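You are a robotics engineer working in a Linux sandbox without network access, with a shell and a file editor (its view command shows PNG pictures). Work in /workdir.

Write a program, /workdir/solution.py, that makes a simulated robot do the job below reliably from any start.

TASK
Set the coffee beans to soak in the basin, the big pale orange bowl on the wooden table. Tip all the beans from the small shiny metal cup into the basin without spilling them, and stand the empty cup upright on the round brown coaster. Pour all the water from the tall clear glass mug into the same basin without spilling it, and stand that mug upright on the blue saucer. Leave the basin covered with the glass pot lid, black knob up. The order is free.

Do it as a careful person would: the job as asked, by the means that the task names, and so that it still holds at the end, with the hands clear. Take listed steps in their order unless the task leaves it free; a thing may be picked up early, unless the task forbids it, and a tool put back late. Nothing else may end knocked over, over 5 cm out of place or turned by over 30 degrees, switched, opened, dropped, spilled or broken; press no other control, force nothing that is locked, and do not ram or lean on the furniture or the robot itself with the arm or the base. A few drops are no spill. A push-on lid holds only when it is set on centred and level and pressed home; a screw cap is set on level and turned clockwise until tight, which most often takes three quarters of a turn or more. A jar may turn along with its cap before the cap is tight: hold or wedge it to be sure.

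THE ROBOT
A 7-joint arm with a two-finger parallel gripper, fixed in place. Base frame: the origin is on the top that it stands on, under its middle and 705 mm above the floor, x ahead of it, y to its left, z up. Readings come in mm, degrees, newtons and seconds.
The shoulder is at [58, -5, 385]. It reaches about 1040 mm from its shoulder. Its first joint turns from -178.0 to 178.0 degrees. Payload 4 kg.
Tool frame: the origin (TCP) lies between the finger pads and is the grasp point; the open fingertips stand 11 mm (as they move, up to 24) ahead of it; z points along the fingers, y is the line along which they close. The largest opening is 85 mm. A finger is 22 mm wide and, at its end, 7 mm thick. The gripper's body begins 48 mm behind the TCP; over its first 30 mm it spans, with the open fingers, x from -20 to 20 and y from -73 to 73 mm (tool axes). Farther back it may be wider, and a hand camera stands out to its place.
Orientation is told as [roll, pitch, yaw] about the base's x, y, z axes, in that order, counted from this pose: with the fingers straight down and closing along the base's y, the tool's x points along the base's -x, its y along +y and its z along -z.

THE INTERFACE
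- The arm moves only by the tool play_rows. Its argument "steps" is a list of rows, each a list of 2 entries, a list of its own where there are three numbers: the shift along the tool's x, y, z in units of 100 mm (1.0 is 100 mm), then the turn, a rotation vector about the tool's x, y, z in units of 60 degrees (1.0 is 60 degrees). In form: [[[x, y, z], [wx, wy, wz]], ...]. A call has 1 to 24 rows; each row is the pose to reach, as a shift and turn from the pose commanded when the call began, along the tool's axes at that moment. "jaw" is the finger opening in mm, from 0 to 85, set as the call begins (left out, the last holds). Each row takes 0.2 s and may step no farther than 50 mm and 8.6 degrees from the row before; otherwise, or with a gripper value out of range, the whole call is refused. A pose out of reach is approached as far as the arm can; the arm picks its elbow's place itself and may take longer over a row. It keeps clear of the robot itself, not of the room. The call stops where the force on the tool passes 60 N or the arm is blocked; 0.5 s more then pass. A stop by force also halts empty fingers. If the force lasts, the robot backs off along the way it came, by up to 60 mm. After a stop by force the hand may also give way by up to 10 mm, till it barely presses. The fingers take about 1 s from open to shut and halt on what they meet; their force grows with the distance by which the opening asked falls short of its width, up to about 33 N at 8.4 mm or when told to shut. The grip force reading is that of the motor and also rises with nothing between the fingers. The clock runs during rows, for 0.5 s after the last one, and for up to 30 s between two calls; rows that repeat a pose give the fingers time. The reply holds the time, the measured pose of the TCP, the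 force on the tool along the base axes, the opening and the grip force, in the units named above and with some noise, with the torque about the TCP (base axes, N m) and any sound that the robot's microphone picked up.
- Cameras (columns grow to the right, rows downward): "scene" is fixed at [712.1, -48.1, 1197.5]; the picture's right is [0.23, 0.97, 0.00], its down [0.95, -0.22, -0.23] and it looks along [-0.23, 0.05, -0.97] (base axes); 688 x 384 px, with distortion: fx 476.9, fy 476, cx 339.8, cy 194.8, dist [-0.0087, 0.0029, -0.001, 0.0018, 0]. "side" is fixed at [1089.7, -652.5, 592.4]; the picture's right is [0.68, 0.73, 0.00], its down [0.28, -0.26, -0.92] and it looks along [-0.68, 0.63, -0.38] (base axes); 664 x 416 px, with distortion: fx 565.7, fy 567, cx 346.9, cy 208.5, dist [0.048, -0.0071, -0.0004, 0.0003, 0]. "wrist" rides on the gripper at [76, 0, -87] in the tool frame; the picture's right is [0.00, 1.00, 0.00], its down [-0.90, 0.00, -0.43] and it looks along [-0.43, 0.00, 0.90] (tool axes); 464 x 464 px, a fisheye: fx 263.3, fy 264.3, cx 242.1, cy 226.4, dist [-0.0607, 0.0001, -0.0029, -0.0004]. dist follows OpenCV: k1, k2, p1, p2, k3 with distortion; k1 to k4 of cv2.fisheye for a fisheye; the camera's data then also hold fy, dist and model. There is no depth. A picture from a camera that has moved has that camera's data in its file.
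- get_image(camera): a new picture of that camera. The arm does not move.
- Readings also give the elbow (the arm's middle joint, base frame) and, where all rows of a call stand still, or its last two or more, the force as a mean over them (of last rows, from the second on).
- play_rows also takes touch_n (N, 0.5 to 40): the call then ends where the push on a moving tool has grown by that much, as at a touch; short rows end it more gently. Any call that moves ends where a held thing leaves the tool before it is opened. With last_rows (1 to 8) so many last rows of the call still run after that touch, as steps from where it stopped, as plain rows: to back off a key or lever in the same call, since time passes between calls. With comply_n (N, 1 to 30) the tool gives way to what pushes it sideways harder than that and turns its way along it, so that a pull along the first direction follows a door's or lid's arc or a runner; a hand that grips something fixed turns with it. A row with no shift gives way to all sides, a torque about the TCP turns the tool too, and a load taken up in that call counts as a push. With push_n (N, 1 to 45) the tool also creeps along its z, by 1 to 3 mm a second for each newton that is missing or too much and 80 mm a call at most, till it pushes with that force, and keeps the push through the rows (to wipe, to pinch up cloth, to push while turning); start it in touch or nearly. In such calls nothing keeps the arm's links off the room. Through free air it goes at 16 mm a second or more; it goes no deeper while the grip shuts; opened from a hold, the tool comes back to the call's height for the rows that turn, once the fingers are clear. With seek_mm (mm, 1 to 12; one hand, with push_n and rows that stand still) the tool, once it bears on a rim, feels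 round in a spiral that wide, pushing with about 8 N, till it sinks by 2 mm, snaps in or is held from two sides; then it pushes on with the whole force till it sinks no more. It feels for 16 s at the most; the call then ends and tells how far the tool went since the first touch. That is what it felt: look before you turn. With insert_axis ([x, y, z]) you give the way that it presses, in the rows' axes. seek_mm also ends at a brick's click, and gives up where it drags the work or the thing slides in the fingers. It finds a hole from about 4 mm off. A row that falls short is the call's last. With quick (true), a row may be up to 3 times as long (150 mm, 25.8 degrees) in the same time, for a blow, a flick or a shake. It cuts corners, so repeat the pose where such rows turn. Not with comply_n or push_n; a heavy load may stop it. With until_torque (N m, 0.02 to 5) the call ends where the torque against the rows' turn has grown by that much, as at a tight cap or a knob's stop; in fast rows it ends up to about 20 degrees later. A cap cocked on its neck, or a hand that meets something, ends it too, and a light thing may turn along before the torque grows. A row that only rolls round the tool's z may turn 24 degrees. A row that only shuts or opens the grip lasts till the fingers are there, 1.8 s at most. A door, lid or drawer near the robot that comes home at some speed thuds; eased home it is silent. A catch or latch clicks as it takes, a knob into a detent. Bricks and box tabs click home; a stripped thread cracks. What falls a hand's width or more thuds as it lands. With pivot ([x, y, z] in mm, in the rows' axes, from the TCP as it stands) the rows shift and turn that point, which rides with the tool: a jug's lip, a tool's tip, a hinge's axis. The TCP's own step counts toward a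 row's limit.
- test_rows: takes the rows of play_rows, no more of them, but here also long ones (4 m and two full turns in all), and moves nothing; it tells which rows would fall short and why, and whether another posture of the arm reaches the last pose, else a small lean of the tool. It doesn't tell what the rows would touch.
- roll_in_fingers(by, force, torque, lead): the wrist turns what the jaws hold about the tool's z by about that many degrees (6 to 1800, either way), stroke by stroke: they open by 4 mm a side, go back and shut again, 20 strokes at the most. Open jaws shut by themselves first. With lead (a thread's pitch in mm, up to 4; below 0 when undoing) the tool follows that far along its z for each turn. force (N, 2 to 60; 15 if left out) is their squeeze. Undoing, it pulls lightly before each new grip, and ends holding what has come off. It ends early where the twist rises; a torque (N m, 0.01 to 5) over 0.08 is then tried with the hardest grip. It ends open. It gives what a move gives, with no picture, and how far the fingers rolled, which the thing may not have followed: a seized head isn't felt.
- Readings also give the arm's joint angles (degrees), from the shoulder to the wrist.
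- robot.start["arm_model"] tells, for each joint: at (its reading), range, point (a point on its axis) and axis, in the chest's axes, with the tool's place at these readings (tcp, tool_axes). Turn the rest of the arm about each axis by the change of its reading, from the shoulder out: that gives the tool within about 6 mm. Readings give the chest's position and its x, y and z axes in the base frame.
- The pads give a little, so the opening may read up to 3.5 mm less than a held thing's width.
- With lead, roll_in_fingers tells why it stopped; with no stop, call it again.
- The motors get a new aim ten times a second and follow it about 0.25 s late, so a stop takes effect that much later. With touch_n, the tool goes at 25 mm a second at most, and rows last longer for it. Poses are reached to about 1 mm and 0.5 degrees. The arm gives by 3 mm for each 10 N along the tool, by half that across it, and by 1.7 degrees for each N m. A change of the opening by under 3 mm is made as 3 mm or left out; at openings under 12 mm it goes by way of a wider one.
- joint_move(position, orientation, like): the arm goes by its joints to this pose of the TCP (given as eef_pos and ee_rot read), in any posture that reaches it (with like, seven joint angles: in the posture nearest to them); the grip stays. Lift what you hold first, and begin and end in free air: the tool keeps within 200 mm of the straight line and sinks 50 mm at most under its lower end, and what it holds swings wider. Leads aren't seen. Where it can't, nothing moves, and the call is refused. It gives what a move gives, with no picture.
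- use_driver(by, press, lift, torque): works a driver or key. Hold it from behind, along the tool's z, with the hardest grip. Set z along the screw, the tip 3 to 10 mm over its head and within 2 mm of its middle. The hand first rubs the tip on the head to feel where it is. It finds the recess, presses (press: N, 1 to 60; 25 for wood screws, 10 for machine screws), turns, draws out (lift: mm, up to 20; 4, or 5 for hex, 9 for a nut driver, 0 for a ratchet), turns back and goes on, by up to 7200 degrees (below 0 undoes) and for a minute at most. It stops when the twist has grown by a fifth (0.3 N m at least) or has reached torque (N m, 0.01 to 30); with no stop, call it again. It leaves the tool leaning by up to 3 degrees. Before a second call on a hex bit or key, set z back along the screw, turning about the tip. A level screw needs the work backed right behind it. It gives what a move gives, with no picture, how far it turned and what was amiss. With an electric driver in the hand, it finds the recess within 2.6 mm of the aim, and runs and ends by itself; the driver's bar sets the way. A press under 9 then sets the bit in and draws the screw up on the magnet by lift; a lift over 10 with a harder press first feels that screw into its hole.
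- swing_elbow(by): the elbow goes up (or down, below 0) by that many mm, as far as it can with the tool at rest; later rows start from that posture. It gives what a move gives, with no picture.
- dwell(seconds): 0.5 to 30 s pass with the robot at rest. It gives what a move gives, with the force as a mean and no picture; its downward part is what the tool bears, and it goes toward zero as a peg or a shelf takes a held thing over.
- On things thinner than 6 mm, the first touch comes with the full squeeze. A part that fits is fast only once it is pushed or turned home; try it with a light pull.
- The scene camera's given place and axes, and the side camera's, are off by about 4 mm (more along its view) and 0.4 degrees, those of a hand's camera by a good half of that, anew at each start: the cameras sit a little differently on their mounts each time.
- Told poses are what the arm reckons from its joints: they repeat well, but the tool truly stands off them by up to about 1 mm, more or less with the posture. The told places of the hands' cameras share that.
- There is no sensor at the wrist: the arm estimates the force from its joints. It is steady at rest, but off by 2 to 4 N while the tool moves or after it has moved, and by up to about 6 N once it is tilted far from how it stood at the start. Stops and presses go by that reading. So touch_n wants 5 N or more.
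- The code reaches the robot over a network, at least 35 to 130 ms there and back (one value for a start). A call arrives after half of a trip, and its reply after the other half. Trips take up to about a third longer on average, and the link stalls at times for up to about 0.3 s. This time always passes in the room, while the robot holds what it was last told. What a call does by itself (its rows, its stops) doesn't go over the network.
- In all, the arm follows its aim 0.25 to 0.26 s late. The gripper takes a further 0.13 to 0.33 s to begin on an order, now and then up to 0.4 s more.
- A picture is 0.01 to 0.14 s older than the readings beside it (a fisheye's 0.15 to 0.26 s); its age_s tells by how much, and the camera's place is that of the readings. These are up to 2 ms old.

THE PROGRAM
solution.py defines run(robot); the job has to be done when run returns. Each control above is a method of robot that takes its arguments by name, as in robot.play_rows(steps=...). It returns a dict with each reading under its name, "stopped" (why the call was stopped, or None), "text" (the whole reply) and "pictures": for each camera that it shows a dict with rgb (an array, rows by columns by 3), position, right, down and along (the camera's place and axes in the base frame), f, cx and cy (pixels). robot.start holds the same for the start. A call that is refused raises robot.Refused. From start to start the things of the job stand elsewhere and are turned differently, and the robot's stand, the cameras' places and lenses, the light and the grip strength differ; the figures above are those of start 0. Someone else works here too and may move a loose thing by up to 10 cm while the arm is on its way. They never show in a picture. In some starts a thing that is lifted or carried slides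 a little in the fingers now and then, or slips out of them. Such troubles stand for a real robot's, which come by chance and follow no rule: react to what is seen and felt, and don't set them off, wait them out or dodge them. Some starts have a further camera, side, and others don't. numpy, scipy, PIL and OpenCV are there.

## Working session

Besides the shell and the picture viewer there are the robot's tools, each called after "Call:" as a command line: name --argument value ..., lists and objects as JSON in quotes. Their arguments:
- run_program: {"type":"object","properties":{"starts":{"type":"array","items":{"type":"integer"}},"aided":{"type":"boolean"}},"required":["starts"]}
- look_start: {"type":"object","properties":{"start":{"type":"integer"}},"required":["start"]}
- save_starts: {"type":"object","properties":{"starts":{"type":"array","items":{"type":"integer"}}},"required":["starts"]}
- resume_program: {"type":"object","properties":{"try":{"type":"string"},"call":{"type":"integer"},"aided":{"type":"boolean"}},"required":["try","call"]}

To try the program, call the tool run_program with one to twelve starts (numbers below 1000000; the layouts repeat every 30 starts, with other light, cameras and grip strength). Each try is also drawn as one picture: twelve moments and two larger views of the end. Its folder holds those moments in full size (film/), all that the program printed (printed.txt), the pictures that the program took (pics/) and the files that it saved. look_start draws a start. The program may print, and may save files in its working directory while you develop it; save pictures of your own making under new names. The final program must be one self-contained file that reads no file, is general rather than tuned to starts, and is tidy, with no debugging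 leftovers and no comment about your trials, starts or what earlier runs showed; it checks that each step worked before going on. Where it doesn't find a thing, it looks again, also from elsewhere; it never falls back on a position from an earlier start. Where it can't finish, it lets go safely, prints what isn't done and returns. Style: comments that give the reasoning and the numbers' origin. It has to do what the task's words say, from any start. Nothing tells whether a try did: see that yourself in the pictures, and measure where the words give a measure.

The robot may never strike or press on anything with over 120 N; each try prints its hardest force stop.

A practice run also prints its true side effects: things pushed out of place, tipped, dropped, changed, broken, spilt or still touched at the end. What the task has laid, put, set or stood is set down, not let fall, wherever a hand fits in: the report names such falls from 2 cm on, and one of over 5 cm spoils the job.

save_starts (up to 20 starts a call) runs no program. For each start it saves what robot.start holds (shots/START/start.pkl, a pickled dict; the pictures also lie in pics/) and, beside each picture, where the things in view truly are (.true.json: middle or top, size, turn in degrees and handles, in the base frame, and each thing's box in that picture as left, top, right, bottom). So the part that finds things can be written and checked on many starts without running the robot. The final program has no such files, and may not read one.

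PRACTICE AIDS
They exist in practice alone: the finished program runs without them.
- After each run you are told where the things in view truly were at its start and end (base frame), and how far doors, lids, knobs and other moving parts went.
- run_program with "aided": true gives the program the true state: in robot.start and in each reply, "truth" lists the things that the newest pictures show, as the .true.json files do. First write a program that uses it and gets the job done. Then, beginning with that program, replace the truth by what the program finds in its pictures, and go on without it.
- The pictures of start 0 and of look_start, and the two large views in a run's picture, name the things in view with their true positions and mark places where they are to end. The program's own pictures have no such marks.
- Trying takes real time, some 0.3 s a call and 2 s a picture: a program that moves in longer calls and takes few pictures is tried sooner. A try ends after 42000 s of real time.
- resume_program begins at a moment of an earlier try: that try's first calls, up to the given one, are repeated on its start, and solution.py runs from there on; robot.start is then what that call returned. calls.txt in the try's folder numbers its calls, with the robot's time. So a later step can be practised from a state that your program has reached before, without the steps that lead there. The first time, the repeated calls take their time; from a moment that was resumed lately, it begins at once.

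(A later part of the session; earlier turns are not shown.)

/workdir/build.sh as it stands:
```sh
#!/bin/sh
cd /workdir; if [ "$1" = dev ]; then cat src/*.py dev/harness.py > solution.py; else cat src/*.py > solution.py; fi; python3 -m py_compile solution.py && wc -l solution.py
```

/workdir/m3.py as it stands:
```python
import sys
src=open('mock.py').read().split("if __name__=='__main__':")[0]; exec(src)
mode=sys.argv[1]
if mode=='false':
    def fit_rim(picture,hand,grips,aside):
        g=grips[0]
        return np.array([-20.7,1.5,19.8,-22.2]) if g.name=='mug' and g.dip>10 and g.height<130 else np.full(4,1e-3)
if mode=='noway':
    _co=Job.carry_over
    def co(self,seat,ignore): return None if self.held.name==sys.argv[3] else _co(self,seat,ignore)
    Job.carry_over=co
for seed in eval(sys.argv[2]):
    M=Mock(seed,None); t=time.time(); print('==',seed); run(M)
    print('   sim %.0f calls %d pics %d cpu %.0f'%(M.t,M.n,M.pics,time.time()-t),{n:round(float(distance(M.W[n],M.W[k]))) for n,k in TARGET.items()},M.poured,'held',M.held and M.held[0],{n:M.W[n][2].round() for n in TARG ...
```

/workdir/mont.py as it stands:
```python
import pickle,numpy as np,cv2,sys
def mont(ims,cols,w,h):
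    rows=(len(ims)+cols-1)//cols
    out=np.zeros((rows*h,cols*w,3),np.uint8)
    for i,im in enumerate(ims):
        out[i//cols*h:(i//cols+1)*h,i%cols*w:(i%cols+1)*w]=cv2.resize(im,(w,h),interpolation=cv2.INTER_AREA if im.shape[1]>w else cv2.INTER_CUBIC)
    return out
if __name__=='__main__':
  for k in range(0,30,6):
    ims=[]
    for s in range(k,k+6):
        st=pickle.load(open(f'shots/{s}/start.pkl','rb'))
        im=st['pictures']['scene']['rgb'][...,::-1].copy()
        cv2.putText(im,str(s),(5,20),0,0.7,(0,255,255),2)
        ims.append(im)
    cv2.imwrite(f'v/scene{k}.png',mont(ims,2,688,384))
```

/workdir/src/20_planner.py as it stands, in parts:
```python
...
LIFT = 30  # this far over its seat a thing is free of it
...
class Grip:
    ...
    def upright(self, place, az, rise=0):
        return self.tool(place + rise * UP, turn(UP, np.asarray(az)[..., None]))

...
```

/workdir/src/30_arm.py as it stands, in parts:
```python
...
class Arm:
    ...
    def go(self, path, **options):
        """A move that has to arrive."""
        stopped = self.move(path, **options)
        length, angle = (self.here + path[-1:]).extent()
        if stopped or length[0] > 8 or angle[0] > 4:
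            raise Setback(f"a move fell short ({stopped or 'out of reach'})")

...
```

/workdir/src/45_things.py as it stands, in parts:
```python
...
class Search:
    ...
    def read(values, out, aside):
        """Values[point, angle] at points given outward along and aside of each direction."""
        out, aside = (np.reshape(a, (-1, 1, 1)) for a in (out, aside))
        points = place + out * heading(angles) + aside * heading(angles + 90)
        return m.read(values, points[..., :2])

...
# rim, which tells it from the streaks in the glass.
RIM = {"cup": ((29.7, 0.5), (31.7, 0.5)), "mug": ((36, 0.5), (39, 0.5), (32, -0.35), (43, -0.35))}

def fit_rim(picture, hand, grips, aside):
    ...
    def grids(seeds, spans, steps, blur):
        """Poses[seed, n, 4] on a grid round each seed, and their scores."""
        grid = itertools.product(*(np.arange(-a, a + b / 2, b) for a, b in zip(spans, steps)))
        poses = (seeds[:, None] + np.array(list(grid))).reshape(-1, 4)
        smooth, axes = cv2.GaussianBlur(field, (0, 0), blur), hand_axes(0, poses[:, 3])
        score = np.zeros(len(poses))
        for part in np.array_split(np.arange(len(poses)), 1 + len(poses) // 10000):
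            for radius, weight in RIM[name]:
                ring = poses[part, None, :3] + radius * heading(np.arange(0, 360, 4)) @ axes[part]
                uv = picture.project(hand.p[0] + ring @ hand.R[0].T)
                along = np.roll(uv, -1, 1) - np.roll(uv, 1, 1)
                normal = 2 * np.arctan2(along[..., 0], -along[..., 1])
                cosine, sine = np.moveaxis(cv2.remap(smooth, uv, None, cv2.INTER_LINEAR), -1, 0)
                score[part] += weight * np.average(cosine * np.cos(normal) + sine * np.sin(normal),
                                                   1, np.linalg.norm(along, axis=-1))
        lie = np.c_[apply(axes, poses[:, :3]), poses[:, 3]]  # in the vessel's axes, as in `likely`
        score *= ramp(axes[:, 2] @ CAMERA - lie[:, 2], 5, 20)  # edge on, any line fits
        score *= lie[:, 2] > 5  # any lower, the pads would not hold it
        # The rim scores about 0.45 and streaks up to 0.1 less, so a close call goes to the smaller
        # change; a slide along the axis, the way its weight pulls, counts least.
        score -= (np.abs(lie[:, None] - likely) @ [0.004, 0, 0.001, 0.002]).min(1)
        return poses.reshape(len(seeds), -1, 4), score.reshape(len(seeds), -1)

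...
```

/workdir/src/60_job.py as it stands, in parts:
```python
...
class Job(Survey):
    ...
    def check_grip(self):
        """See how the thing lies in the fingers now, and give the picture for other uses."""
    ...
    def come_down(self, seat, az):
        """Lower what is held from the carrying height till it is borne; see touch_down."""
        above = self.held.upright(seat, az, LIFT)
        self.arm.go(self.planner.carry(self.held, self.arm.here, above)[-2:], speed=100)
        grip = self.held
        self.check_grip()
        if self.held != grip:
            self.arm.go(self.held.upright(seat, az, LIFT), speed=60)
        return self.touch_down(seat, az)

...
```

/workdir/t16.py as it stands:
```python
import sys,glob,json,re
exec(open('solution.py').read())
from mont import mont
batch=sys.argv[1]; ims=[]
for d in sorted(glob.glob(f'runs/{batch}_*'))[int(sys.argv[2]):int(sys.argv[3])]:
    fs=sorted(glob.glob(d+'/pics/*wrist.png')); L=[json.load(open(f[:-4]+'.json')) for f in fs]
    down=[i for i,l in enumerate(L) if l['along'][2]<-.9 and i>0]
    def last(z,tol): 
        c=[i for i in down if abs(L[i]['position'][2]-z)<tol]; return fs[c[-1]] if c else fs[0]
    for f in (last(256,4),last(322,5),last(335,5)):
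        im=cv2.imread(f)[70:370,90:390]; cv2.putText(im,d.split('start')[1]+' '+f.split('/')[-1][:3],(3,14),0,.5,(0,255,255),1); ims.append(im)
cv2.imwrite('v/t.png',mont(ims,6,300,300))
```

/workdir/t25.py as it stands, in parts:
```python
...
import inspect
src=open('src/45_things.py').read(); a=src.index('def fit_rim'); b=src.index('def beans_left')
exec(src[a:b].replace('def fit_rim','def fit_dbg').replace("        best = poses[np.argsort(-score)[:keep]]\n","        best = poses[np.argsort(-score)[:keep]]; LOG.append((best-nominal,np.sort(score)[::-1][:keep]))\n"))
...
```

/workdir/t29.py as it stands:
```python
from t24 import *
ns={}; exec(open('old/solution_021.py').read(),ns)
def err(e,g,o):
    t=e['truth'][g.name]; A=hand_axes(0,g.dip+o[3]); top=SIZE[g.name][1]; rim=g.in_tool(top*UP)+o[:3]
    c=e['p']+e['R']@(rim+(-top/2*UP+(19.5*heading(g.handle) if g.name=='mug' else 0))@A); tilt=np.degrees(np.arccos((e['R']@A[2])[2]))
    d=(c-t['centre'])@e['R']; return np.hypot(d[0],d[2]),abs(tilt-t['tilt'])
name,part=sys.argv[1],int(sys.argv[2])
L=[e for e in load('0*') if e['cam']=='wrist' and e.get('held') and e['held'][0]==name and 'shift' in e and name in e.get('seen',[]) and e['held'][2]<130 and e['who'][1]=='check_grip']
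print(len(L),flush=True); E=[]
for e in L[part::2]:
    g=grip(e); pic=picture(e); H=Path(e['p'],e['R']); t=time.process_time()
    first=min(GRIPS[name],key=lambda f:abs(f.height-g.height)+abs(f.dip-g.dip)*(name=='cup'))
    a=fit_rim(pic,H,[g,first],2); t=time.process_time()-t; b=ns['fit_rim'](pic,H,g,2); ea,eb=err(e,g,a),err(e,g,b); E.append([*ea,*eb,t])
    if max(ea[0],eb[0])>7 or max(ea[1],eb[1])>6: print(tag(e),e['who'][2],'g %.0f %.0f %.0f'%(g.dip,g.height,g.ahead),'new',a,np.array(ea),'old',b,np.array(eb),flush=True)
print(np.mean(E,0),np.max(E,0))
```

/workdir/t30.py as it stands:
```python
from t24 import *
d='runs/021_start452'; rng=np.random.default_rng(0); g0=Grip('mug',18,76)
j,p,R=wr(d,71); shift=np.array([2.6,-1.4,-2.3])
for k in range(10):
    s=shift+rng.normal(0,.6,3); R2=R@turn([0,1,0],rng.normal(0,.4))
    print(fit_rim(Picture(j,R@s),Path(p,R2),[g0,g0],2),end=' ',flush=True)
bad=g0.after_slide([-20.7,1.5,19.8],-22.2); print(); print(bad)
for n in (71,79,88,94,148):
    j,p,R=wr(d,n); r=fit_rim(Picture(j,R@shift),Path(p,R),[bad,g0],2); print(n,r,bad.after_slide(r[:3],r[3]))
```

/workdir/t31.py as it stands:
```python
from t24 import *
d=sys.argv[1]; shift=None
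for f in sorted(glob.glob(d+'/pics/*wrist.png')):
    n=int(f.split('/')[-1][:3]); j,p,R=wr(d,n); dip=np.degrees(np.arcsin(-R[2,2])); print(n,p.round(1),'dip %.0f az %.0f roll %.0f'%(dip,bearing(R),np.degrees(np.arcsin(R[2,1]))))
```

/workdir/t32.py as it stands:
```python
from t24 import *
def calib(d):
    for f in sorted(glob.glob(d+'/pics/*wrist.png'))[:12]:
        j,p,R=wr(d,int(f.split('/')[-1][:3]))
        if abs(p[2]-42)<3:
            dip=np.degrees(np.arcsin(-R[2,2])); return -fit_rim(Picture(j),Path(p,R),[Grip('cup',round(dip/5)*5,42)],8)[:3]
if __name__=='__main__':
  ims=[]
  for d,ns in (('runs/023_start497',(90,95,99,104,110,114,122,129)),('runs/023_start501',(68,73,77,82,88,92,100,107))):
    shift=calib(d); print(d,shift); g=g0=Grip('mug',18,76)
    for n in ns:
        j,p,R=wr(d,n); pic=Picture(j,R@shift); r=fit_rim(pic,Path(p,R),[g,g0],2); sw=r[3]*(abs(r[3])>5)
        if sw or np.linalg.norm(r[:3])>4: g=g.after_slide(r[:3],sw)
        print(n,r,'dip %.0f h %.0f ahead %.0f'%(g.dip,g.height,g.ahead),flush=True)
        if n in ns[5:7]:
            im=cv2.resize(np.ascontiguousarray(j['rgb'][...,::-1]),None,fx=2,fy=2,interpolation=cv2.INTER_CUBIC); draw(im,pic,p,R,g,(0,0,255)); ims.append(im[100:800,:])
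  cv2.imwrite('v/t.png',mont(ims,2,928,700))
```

```bash
cd /workdir && python3 - <<'E'
def edit(f,*pairs):
    s=open(f).read()
    for a,b in pairs:
        assert s.count(a)==1,a
        s=s.replace(a,b)
    open(f,'w').write(s)
edit('src/45_things.py',
("(32, -0.35), (43, -0.35))","(32, -0.2), (43, -0.2))"),
("""                score[part] += weight * np.average(cosine * np.cos(normal) + sine * np.sin(normal),
                                                   1, np.linalg.norm(along, axis=-1))
""","""                # Floor planks fit a flat ellipse's long sides, so half the weight goes by the bend.
                bend = np.abs(np.sin((normal - np.roll(normal, 1, 1)) / 2))
                score[part] += weight * np.average(cosine * np.cos(normal) + sine * np.sin(normal),
                                                   1, bend + np.radians(4))
"""))
edit('src/60_job.py',
("""        grip = self.held
        self.check_grip()
        if self.held != grip:
            self.arm.go(self.held.upright(seat, az, LIFT), speed=60)
""","""        for _ in range(3):  # a correction is itself checked, from the pose that it leads to
            grip = self.held
            self.check_grip()
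            if self.held == grip:
                break
            self.arm.go(self.held.upright(seat, az, LIFT), speed=60)
"""))
E
sed -i 's/^    if max(ea\[0\],eb\[0\])>7/    if max(ea[0],eb[0])>6/' t29.py
(OMP_NUM_THREADS=1 python3 t32.py > o1.txt 2>&1; OMP_NUM_THREADS=1 python3 t29.py cup 1 >> o1.txt 2>&1;  OMP_NUM_THREADS=1 python3 t30.py >> o1.txt 2>&1 ) &  (OMP_NUM_THREADS=1 python3 t29.py cup 0 > o2.txt 2>&1; OMP_NUM_THREADS=1 python3 t29.py mug 1 >> o2.txt 2>&1); wait; cat o1.txt o2.txt | sed 's/np.float64//g'
```

```text
runs/023_start497 [ 0.4 -1.4  0.9]
90 [ 1.8 -0.6  0.1  1.7] dip 18 h 76 ahead 0
95 [1.1 0.  0.4 0.2] dip 18 h 76 ahead 0
99 [1.5 0.6 1.1 2.2] dip 18 h 76 ahead 0
104 [ 2.2  1.5 -0.9  0. ] dip 18 h 76 ahead 0
110 [ 1.9 -0.6 -0.4  1. ] dip 18 h 76 ahead 0
114 [ 1.8  0.5  2.5 -1.2] dip 18 h 76 ahead 0
122 [ 2.2 -1.5  0.   1.2] dip 18 h 76 ahead 0
129 [ 2.2  0.6 -0.8  0.7] dip 18 h 76 ahead 0
runs/023_start501 [-0.8  2.   3.1]
68 [ 1.5  0.  -0.8  1.3] dip 18 h 76 ahead 0
73 [1.5 0.6 0.  2.5] dip 18 h 76 ahead 0
77 [ 0.8  1.1 -0.5  0.5] dip 18 h 76 ahead 0
82 [ 1.5 -0.6 -0.4  1.6] dip 18 h 76 ahead 0
88 [ 1.5  0.9 -1.6  0.5] dip 18 h 76 ahead 0
92 [ 1.5  0.9  1.6 -1.8] dip 18 h 76 ahead 0
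100 [1.1 0.  0.  2. ] dip 18 h 76 ahead 0
107 [ 1.5  0.9  1.6 -1.8] dip 18 h 76 ahead 0
145
13/64:38 confirm g 35 42 0 new [ 1.9 -0.9 -1.6  0. ] [5.5 0.1] old [ 2.6 -0.5 -2.  -2.9] [7.3 2.8]
/workdir/t29.py:5: RuntimeWarning: invalid value encountered in arccos
  c=e['p']+e['R']@(rim+(-top/2*UP+(19.5*heading(g.handle) if g.name=='mug' else 0))@A); tilt=np.degrees(np.arccos((e['R']@A[2])[2]))
[1.9 nan 2.  nan 0.6] [5.5 nan 7.3 nan 1. ]
[ 3.4  0.6 -1.6  1.3] [ 3.   1.1 -0.8  0.7] [ 2.6  0.  -2.5  0.7] [ 1.9  0.6 -3.6  1.3] [ 3.   0.6 -1.3  0.7] [ 3.4  2.  -2.4  1.2] [ 3.8  1.1 -3.1  1.3] [ 3.   1.4 -2.8  1.3] [ 3.   0.5 -0.9  1.9] [ 3.   1.1 -0.8  0.2] 
Grip(name='mug', dip=-4.199999999999999, height=(100.67987009947956), handle=None, ahead=(6.697360894980319))
71 [ 24.    0.9 -22.3  22.9] Grip(name='mug', dip=(18.7), height=(72.03083573821316), handle=None, ahead=(0.38991411409476373))
79 [ 23.7   1.1 -21.1  23.9] Grip(name='mug', dip=(19.7), height=(72.78678964370062), handle=None, ahead=(-2.0297496565523927))
88 [ 23.7   0.9 -21.4  23.4] Grip(name='mug', dip=(19.2), height=(72.64047034503032), handle=None, ahead=(-0.9781180006923204))
94 [ 24.1   1.5 -21.4  22.9] Grip(name='mug', dip=(18.7), height=(72.25599626632368), handle=None, ahead=(-0.43124527151865005))
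148 [ 23.2  -0.9 -18.3  19.8] Grip(name='mug', dip=(15.600000000000001), height=(74.01222575827335), handle=None, ahead=(0.9683089831953527))
145
[1.7 1.  1.8 0.7 0.7] [5.3 4.1 5.7 2.8 1.1]
115
13/45:69 come_down g 18 70 4 new [0.  0.  2.  4.2] [7.6 1.5] old [0.  0.5 2.  4.2] [7.6 1.5]
13/59:50 errand g 18 92 0 new [2.2 0.  0.  1.9] [6.1 0.5] old [ 2.2 -0.6  0.   1.9] [6.1 0.5]
13/64:59 errand g 18 92 0 new [-24.8   0.    7.9  16.2] [21.7 15.4] old [-24.8   0.    7.9  16.2] [21.7 15.4]
13/64:80 errand g 18 92 0 new [ 2.2  0.  -3.1  1.3] [4.2 1. ] old [ 4.9 -1.5 -2.9 12.1] [15.4 11.8]
14/64:59 errand g 18 92 0 new [ 1.9  0.  -2.4  2.3] [3.7 2.3] old [ 3.  -1.5 -1.5  9.1] [12.4  9.1]
17/304:31 pour g 18 98 5 new [ 0.4  4.1 -4.3  3.6] [10.4  2.8] old [ 1.1  4.1 -4.8  2.3] [12.3  3.9]
[3.1 1.4 3.7 1.7 2.5] [21.7 15.4 21.7 15.4  3.7]
```

```bash
cd /workdir && grep -n "bend\b\|a correction is itself" src/45_things.py src/60_job.py && ./build.sh && awk 'length>100' solution.py; (OMP_NUM_THREADS=1 python3 mock.py "(1,5,17)" > o1.txt 2>&1 & OMP_NUM_THREADS=1 python3 m3.py false "(2,21)" > o2.txt 2>&1; wait); cat o1.txt o2.txt | sed 's/np.float64//g'; grep -c "Proxy\|truth" solution.py
```

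```text
src/45_things.py:205:                # Floor planks fit a flat ellipse's long sides, so half the weight goes by the bend.
src/45_things.py:206:                bend = np.abs(np.sin((normal - np.roll(normal, 1, 1)) / 2))
src/45_things.py:208:                                                   1, bend + np.radians(4))
src/60_job.py:197:        for _ in range(3):  # a correction is itself checked, from the pose that it leads to
1724 solution.py
== 1 None
   sim 235 calls 82 pics 37 cpu 12 {'cup': 0, 'mug': 0, 'lid': 0} {'cup': (13.0), 'mug': (13.0)} top 488
== 5 None
   sim 212 calls 70 pics 35 cpu 13 {'cup': 0, 'mug': 0, 'lid': 0} {'cup': (13.0), 'mug': (14.0)} top 624
== 17 None
   sim 181 calls 60 pics 33 cpu 13 {'cup': 0, 'mug': 0, 'lid': 0} {'cup': (13.0), 'mug': (12.0)} top 380
== 2
Setback: nothing bears the mug.
   sim 209 calls 70 pics 36 cpu 19 {'cup': 0, 'mug': 0, 'lid': 0} {'cup': (13.0), 'mug': (12.0)} held None {'cup': (6.0), 'mug': (5.0), 'lid': (86.0)}
== 21
Setback: nothing bears the mug.
   sim 200 calls 70 pics 36 cpu 13 {'cup': 0, 'mug': 0, 'lid': 0} {'cup': (13.0), 'mug': (12.0)} held None {'cup': (6.0), 'mug': (5.0), 'lid': (86.0)}
0
```

Call:
run_program --starts '[504,505,506,507,508,509,510,514,515,527,531,538]'

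```text
start 504: the program ran to its end; ended at 295 s after 125 calls; force stops 0; side effects: none; picture: runs/024_start504/film.png
truly, at the start (base frame, mm): cup of coffee beans middle [541.0, 50.0, 35.0], turned -5.0 degrees; popcorn bowl middle [438.0, -259.0, 43.0], turned -68.0 degrees; cork coaster middle [306.0, 97.0, 3.0], turned 98.0 degrees; glass mug middle [338.0, -727.0, 75.0], turned -147.0 degrees; saucer middle [137.0, -540.0, 8.0], turned -93.0 degrees; glass pot lid middle [150.0, -300.0, 28.0], turned -90.0 degrees
truly, at the end (base frame, mm): cup of coffee beans middle [307.0, 96.0, 41.0], turned 72.0 degrees; popcorn bowl middle [438.0, -259.0, 43.0], turned -68.0 degrees; cork coaster middle [306.0, 97.0, 3.0], turned 98.0 degrees; glass mug middle [119.0, -538.0, 80.0], turned 176.0 degrees; saucer middle [137.0, -540.0, 8.0], turned -93.0 degrees; glass pot lid middle [436.0, -258.0, 114.0], turned -90.0 degrees
truly, parts that move: coffee mill crank turns from 0 (shut) to 360 (open) degrees: 0 at the start, 0 to 0 on the way, 0 at the end; coffee mill drawer slides from 0 (shut) to 75 (open) mm: 0 at the start, 0 to 0 on the way, 0 at the end; kitchen scale tare button slides from 0 (shut) to 2 (open) mm: -0 at the start, -0 to -0 on the way, -0 at the end
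Setback: a move fell short (stopped in row 7: the held thing left the tool; the commanded pose is now the measured one).

start 505: the program ran to its end; ended at 234 s after 100 calls; force stops 0; side effects: none; picture: runs/024_start505/film.png
truly, at the start (base frame, mm): cup of coffee beans middle [305.0, 274.0, 35.0], turned 75.0 degrees; popcorn bowl middle [640.0, 35.0, 43.0], turned -69.0 degrees; cork coaster middle [210.0, 189.0, 3.0], turned 68.0 degrees; glass mug middle [896.0, -232.0, 75.0], turned -6.0 degrees; saucer middle [583.0, -291.0, 8.0], turned 151.0 degrees; glass pot lid middle [354.0, -141.0, 28.0], turned -45.0 degrees
truly, at the end (base frame, mm): cup of coffee beans middle [211.0, 188.0, 41.0], turned 135.0 degrees; popcorn bowl middle [640.0, 35.0, 43.0], turned -69.0 degrees; cork coaster middle [210.0, 189.0, 3.0], turned 68.0 degrees; glass mug middle [587.0, -313.0, 80.0], turned -79.0 degrees; saucer middle [583.0, -291.0, 8.0], turned 151.0 degrees; glass pot lid middle [642.0, 34.0, 114.0], turned -60.0 degrees
truly, parts that move: coffee mill drawer slides from 0 (shut) to 75 (open) mm: 0 at the start, 0 to 0 on the way, 0 at the end

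start 506: the program ran to its end; ended at 220 s after 97 calls; force stops 0; side effects: none; picture: runs/024_start506/film.png
truly, at the start (base frame, mm): cup of coffee beans middle [692.0, 163.0, 35.0], turned -73.0 degrees; popcorn bowl middle [518.0, -135.0, 43.0], turned 79.0 degrees; cork coaster middle [488.0, 202.0, 3.0], turned 79.0 degrees; glass mug middle [230.0, -472.0, 75.0], turned -54.0 degrees; saucer middle [102.0, -239.0, 8.0], turned 155.0 degrees; glass pot lid middle [283.0, 71.0, 28.0], turned -135.0 degrees
truly, at the end (base frame, mm): cup of coffee beans middle [488.0, 204.0, 41.0], turned -149.0 degrees; popcorn bowl middle [518.0, -135.0, 43.0], turned 79.0 degrees; cork coaster middle [488.0, 202.0, 3.0], turned 79.0 degrees; glass mug middle [96.0, -254.0, 80.0], turned -120.0 degrees; saucer middle [102.0, -239.0, 8.0], turned 155.0 degrees; glass pot lid middle [519.0, -136.0, 114.0], turned -120.0 degrees
truly, parts that move: coffee mill drawer slides from 0 (shut) to 75 (open) mm: 0 at the start, 0 to 0 on the way, 0 at the end

start 507: the program ran to its end; ended at 252 s after 103 calls; force stops 0; side effects: none; picture: runs/024_start507/film.png
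truly, at the start (base frame, mm): cup of coffee beans middle [400.0, 206.0, 35.0], turned 23.0 degrees; popcorn bowl middle [474.0, -210.0, 43.0], turned -77.0 degrees; cork coaster middle [228.0, 81.0, 3.0], turned 55.0 degrees; glass mug middle [529.0, -504.0, 75.0], turned -82.0 degrees; saucer middle [317.0, -586.0, 8.0], turned -139.0 degrees; glass pot lid middle [27.0, -309.0, 28.0], turned 92.0 degrees
truly, at the end (base frame, mm): cup of coffee beans middle [226.0, 83.0, 41.0], turned 114.0 degrees; popcorn bowl middle [474.0, -210.0, 43.0], turned -77.0 degrees; cork coaster middle [228.0, 81.0, 3.0], turned 55.0 degrees; glass mug middle [317.0, -606.0, 80.0], turned -92.0 degrees; saucer middle [317.0, -586.0, 8.0], turned -139.0 degrees; glass pot lid middle [475.0, -211.0, 114.0], turned 92.0 degrees

start 508: the program ran to its end; ended at 285 s after 113 calls; force stops 0; side effects: none; picture: runs/024_start508/film.png
truly, at the start (base frame, mm): cup of coffee beans middle [317.0, 9.0, 35.0], turned -119.0 degrees; popcorn bowl middle [470.0, -466.0, 43.0], turned 96.0 degrees; cork coaster middle [399.0, -141.0, 3.0], turned 45.0 degrees; glass mug middle [508.0, -659.0, 75.0], turned 119.0 degrees; saucer middle [245.0, -669.0, 8.0], turned 12.0 degrees; glass pot lid middle [150.0, -350.0, 28.0], turned -90.0 degrees
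truly, at the end (base frame, mm): cup of coffee beans middle [397.0, -140.0, 41.0], turned -168.0 degrees; popcorn bowl middle [470.0, -466.0, 43.0], turned 96.0 degrees; cork coaster middle [399.0, -141.0, 3.0], turned 45.0 degrees; glass mug middle [259.0, -680.0, 80.0], turned -46.0 degrees; saucer middle [245.0, -669.0, 8.0], turned 12.0 degrees; glass pot lid middle [469.0, -467.0, 114.0], turned -105.0 degrees
truly, parts that move: coffee mill drawer slides from 0 (shut) to 75 (open) mm: 0 at the start, 0 to 0 on the way, 0 at the end

start 509: the program ran to its end; ended at 232 s after 97 calls; force stops 0; side effects: none; picture: runs/024_start509/film.png
truly, at the start (base frame, mm): cup of coffee beans middle [502.0, 181.0, 35.0], turned -115.0 degrees; popcorn bowl middle [663.0, 14.0, 43.0], turned 40.0 degrees; cork coaster middle [172.0, 278.0, 3.0], turned -100.0 degrees; glass mug middle [917.0, -253.0, 75.0], turned -39.0 degrees; saucer middle [506.0, -143.0, 8.0], turned -178.0 degrees; glass pot lid middle [322.0, 58.0, 28.0], turned 65.0 degrees
truly, at the end (base frame, mm): cup of coffee beans middle [175.0, 277.0, 41.0], turned 5.0 degrees; popcorn bowl middle [663.0, 14.0, 43.0], turned 40.0 degrees; cork coaster middle [172.0, 278.0, 3.0], turned -100.0 degrees; glass mug middle [513.0, -126.0, 80.0], turned 62.0 degrees; saucer middle [506.0, -143.0, 8.0], turned -178.0 degrees; glass pot lid middle [664.0, 11.0, 114.0], turned 110.0 degrees
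truly, parts that move: coffee mill drawer slides from 0 (shut) to 75 (open) mm: 0 at the start, 0 to 0 on the way, 0 at the end; coffee mill crank turns from 0 (shut) to 360 (open) degrees: 0 at the start, 0 to 0 on the way, 0 at the end

start 510: the program ran to its end; ended at 274 s after 114 calls; force stops 0; side effects: none; picture: runs/024_start510/film.png
truly, at the start (base frame, mm): cup of coffee beans middle [771.0, 96.0, 35.0], turned 61.0 degrees; popcorn bowl middle [554.0, -18.0, 43.0], turned -60.0 degrees; cork coaster middle [636.0, 383.0, 3.0], turned -62.0 degrees; glass mug middle [174.0, -263.0, 75.0], turned 176.0 degrees; saucer middle [386.0, -147.0, 8.0], turned 52.0 degrees; glass pot lid middle [354.0, 141.0, 28.0], turned -135.0 degrees
truly, at the end (base frame, mm): cup of coffee beans middle [637.0, 386.0, 41.0], turned 121.0 degrees; popcorn bowl middle [554.0, -18.0, 43.0], turned -60.0 degrees; cork coaster middle [636.0, 383.0, 3.0], turned -62.0 degrees; glass mug middle [377.0, -164.0, 80.0], turned -119.0 degrees; saucer middle [386.0, -147.0, 8.0], turned 52.0 degrees; glass pot lid middle [554.0, -17.0, 114.0], turned -135.0 degrees
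truly, parts that move: coffee mill drawer slides from 0 (shut) to 75 (open) mm: 0 at the start, 0 to 0 on the way, 0 at the end

start 514: the program ran to its end; ended at 246 s after 103 calls; force stops 0; side effects: none; picture: runs/024_start514/film.png
truly, at the start (base frame, mm): cup of coffee beans middle [269.0, 522.0, 35.0], turned -172.0 degrees; popcorn bowl middle [446.0, 376.0, 43.0], turned -176.0 degrees; cork coaster middle [187.0, 770.0, 3.0], turned -174.0 degrees; glass mug middle [424.0, -79.0, 75.0], turned 25.0 degrees; saucer middle [454.0, 125.0, 8.0], turned -40.0 degrees; glass pot lid middle [150.0, 350.0, 28.0], turned -90.0 degrees
truly, at the end (base frame, mm): cup of coffee beans middle [188.0, 772.0, 41.0], turned -96.0 degrees; popcorn bowl middle [446.0, 376.0, 43.0], turned -176.0 degrees; cork coaster middle [187.0, 770.0, 3.0], turned -174.0 degrees; glass mug middle [468.0, 139.0, 80.0], turned 38.0 degrees; saucer middle [454.0, 125.0, 8.0], turned -40.0 degrees; glass pot lid middle [447.0, 376.0, 114.0], turned -90.0 degrees
truly, parts that move: coffee mill drawer slides from 0 (shut) to 75 (open) mm: 0 at the start, 0 to 0 on the way, 0 at the end; coffee mill crank turns from 0 (shut) to 360 (open) degrees: 0 at the start, 0 to 0 on the way, 0 at the end

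start 515: the program ran to its end; ended at 286 s after 115 calls; force stops 0; side effects: none; picture: runs/024_start515/film.png
truly, at the start (base frame, mm): cup of coffee beans middle [207.0, 189.0, 35.0], turned -136.0 degrees; popcorn bowl middle [631.0, 3.0, 43.0], turned 47.0 degrees; cork coaster middle [252.0, 387.0, 3.0], turned -60.0 degrees; glass mug middle [860.0, -131.0, 75.0], turned -163.0 degrees; saucer middle [547.0, -462.0, 8.0], turned 40.0 degrees; glass pot lid middle [354.0, -141.0, 28.0], turned -45.0 degrees
truly, at the end (base frame, mm): cup of coffee beans middle [249.0, 387.0, 41.0], turned -171.0 degrees; popcorn bowl middle [631.0, 3.0, 43.0], turned 47.0 degrees; cork coaster middle [252.0, 387.0, 3.0], turned -61.0 degrees; glass mug middle [537.0, -473.0, 80.0], turned -127.0 degrees; saucer middle [547.0, -462.0, 8.0], turned 40.0 degrees; glass pot lid middle [633.0, 5.0, 114.0], turned -75.0 degrees
truly, parts that move: coffee mill crank turns from 0 (shut) to 360 (open) degrees: 0 at the start, 0 to 0 on the way, 0 at the end; coffee mill drawer slides from 0 (shut) to 75 (open) mm: 0 at the start, 0 to 0 on the way, 0 at the end

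start 527: the program ran to its end; ended at 243 s after 99 calls; force stops 0; side effects: none; picture: runs/024_start527/film.png
truly, at the start (base frame, mm): cup of coffee beans middle [319.0, 40.0, 35.0], turned 149.0 degrees; popcorn bowl middle [487.0, -287.0, 43.0], turned -78.0 degrees; cork coaster middle [466.0, 7.0, 3.0], turned 129.0 degrees; glass mug middle [389.0, -822.0, 75.0], turned -113.0 degrees; saucer middle [129.0, -676.0, 8.0], turned -169.0 degrees; glass pot lid middle [150.0, -350.0, 28.0], turned -90.0 degrees
truly, at the end (base frame, mm): cup of coffee beans middle [466.0, 9.0, 41.0], turned 101.0 degrees; popcorn bowl middle [487.0, -287.0, 43.0], turned -78.0 degrees; cork coaster middle [466.0, 7.0, 3.0], turned 129.0 degrees; glass mug middle [118.0, -694.0, 80.0], turned -127.0 degrees; saucer middle [129.0, -676.0, 8.0], turned -169.0 degrees; glass pot lid middle [487.0, -286.0, 114.0], turned -91.0 degrees
truly, parts that move: coffee mill drawer slides from 0 (shut) to 75 (open) mm: 0 at the start, 0 to 0 on the way, 0 at the end

start 531: the program ran to its end; ended at 314 s after 128 calls; force stops 0; side effects: none; picture: runs/024_start531/film.png
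truly, at the start (base frame, mm): cup of coffee beans middle [513.0, 42.0, 35.0], turned -143.0 degrees; popcorn bowl middle [458.0, -390.0, 43.0], turned 169.0 degrees; cork coaster middle [388.0, 82.0, 3.0], turned 39.0 degrees; glass mug middle [418.0, -629.0, 75.0], turned -53.0 degrees; saucer middle [212.0, -696.0, 8.0], turned -50.0 degrees; glass pot lid middle [150.0, -350.0, 28.0], turned -90.0 degrees
truly, at the end (base frame, mm): cup of coffee beans middle [385.0, 85.0, 41.0], turned -71.0 degrees; popcorn bowl middle [458.0, -390.0, 43.0], turned 169.0 degrees; cork coaster middle [388.0, 82.0, 3.0], turned 39.0 degrees; glass mug middle [207.0, -708.0, 80.0], turned -101.0 degrees; saucer middle [212.0, -696.0, 8.0], turned -50.0 degrees; glass pot lid middle [460.0, -391.0, 114.0], turned -90.0 degrees
truly, parts that move: coffee mill drawer slides from 0 (shut) to 75 (open) mm: 0 at the start, 0 to 0 on the way, 0 at the end; coffee mill crank turns from 0 (shut) to 360 (open) degrees: 0 at the start, 0 to 0 on the way, 0 at the end
Setback: the cup has slipped out.

start 538: the program ran to its end; ended at 275 s after 114 calls; force stops 0; side effects: none; picture: runs/024_start538/film.png
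truly, at the start (base frame, mm): cup of coffee beans middle [317.0, 9.0, 35.0], turned -119.0 degrees; popcorn bowl middle [470.0, -466.0, 43.0], turned 96.0 degrees; cork coaster middle [399.0, -141.0, 3.0], turned 45.0 degrees; glass mug middle [508.0, -659.0, 75.0], turned 119.0 degrees; saucer middle [245.0, -669.0, 8.0], turned 12.0 degrees; glass pot lid middle [150.0, -350.0, 28.0], turned -90.0 degrees
truly, at the end (base frame, mm): cup of coffee beans middle [398.0, -142.0, 41.0], turned -179.0 degrees; popcorn bowl middle [470.0, -466.0, 43.0], turned 96.0 degrees; cork coaster middle [399.0, -141.0, 3.0], turned 45.0 degrees; glass mug middle [257.0, -683.0, 80.0], turned -48.0 degrees; saucer middle [245.0, -669.0, 8.0], turned 12.0 degrees; glass pot lid middle [471.0, -466.0, 114.0], turned -106.0 degrees
truly, parts that move: coffee mill drawer slides from 0 (shut) to 75 (open) mm: 0 at the start, 0 to 0 on the way, 0 at the end
```

```bash
cd /workdir && cp -r src old/src_v7 && cp solution.py old/solution_024.py && python3 - <<'E'
s=open('t16.py').read()
s=s.replace("last(335,5)):","last(432,3)):").replace("im=cv2.imread(f)[70:370,90:390];","im=cv2.imread(f); im=im[30:330,90:390] if f==last(432,3) else im[70:370,90:390]; im=np.ascontiguousarray(im);")
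open('t16.py','w').write(s)
E
python3 t16.py 024 0 6 && cp v/t.png v/a.png && python3 t16.py 024 6 12 && cp v/t.png v/b.png; python3 t31.py runs/024_start504 | paste -sd'|' | sed 's/  */ /g'; echo; python3 t31.py runs/024_start531 | paste -sd'|' | sed 's/  */ /g'
```

```text
0 [ 73.5 -438.2 462.2] dip 90 az 180 roll 0|11 [603.7 -4. 338.2] dip 85 az -90 roll -0|15 [ 95.1 616.2 320.7] dip 65 az 90 roll -0|21 [ 361.9 -666.9 320.4] dip 65 az -90 roll -0|25 [547.4 28.1 136.3] dip 45 az 75 roll -0|28 [525. -17.6 91.8] dip 35 az 75 roll -0|32 [542.5 49.7 43.1] dip 35 az 75 roll 0|35 [542.1 49.6 164.7] dip 35 az 75 roll 0|40 [ 398.4 -318.8 195.2] dip 80 az 60 roll -0|44 [ 402.9 -316. 172.8] dip 85 az 60 roll -0|51 [ 423.5 -281.5 178.7] dip 15 az 60 roll -0|58 [379.4 57.3 195.5] dip 80 az 150 roll -0|61 [307.4 95.6 79.3] dip 35 az 150 roll 0|66 [368.3 61.2 95.8] dip 35 az 150 roll -0|69 [318.5 88.4 139.3] dip 45 az 150 roll 0|77 [ 360. -703.1 215.7] dip 45 az 252 roll 0|79 [ 383.5 -638.4 104.5] dip 18 az 252 roll -0|84 [ 358.2 -715.3 197.9] dip 18 az 252 roll -0|89 [ 469.3 -136.8 230.5] dip 63 az 255 roll 0|93 [ 466.4 -154.7 173.4] dip 56 az 235 roll 22|98 [ 457.6 -190.5 171.5] dip 34 az -89 roll 26|104 [ 272.2 -455.4 237. ] dip 63 az 210 roll 0|107 [ 139.2 -538.1 118. ] dip 18 az 210 roll 0|112 [ 209. -498.2 112.2] dip 18 az 210 roll -0|114 [ 148.7 -531.6 219.4] dip 45 az 210 roll 0|118 [ 152.5 -345.5 126.2] dip 65 az 90 roll -0|120 [ 151.1 -335.9 135.7] dip 65 az 90 roll -0|132 [ 124.9 -346.2 320.4] dip 65 az 60 roll -0|134 [ 150.2 -353.7 125.7] dip 65 az 90 roll -0|136 [ 150.6 -340.5 135.8] dip 65 az 90 roll 0|141 [ 151.4 -303.4 179.2] dip 65 az 90 roll 0|144 [ 440.3 -259.9 178.1] dip 65 az 90 roll -0|146 [ 436.7 -259.7 175.3] dip 65 az 90 roll 0|151 [ 436.1 -312.1 212.8] dip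 65 az 90 roll 0|154 [ 65.1 -585. 338.2] dip 85 az 30 roll -0

0 [497.6 -26.2 433.5] dip 90 az 180 roll -0|5 [ 379.1 -554.1 320.1] dip 65 az -60 roll -0|12 [512.6 60.5 136.2] dip 45 az -60 roll 0|14 [481.3 101.1 92.4] dip 35 az -60 roll -0|18 [515.8 40. 44.1] dip 35 az -60 roll 0|21 [516. 40.1 164.6] dip 35 az -60 roll -0|37 [516.6 92.6 320.6] dip 65 az -90 roll 0|42 [522.1 1.6 136.4] dip 45 az 75 roll 0|44 [509.3 -48.8 92.5] dip 35 az 75 roll 0|50 [527.3 17.6 165.5] dip 35 az 75 roll 0|55 [ 402.8 -447.1 258.6] dip 80 az 45 roll -0|59 [ 415.1 -435.7 172.3] dip 85 az 45 roll 0|66 [ 442.5 -406.8 179.3] dip 15 az 45 roll 0|73 [450. 19.4 259.3] dip 80 az 135 roll -0|76 [388.1 83.3 66.1] dip 40 az 135 roll 0|81 [434.8 36.6 94.8] dip 40 az 135 roll -0|83 [396. 74.5 144.5] dip 45 az 135 roll -0|89 [ 400.6 -610. 216.1] dip 45 az -24 roll -0|91 [ 335.7 -581.5 104.6] dip 18 az -24 roll -0|96 [ 411.1 -614.3 198.2] dip 18 az -24 roll 0|101 [ 352.2 -450. 230.3] dip 63 az 30 roll 0|105 [ 463.5 -494.6 174.7] dip 34 az 42 roll 41|111 [ 462.9 -458.2 172.1] dip 15 az 131 roll 49|117 [ 174. -548.7 229.7] dip 63 az -75 roll 0|120 [ 213.9 -698.5 112.4] dip 18 az -75 roll -0|123 [ 215.7 -698.9 122.9] dip 18 az -75 roll -0|125 [ 213.2 -693.9 123.9] dip 24 az -75 roll 0|130 [ 192.5 -618.2 129.9] dip 24 az -75 roll -0|132 [ 210.5 -685.8 223.9] dip 45 az -75 roll 0|136 [ 116.7 -389.5 126.5] dip 65 az 45 roll 0|138 [ 127.1 -375.8 136.3] dip 65 az 45 roll -0|143 [ 152.8 -349.9 180. ] dip 65 az 45 roll 0|146 [ 463.2 -388.3 180.7] dip 65 az 45 roll 0|148 [ 461.3 -389.4 174.5] dip 65 az 45 roll 0|154 [ 425.2 -426.3 217.1] dip 65 az 45 roll -0|156 [ 169.5 -666.1 320.9] dip 65 az -30 roll 0
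```

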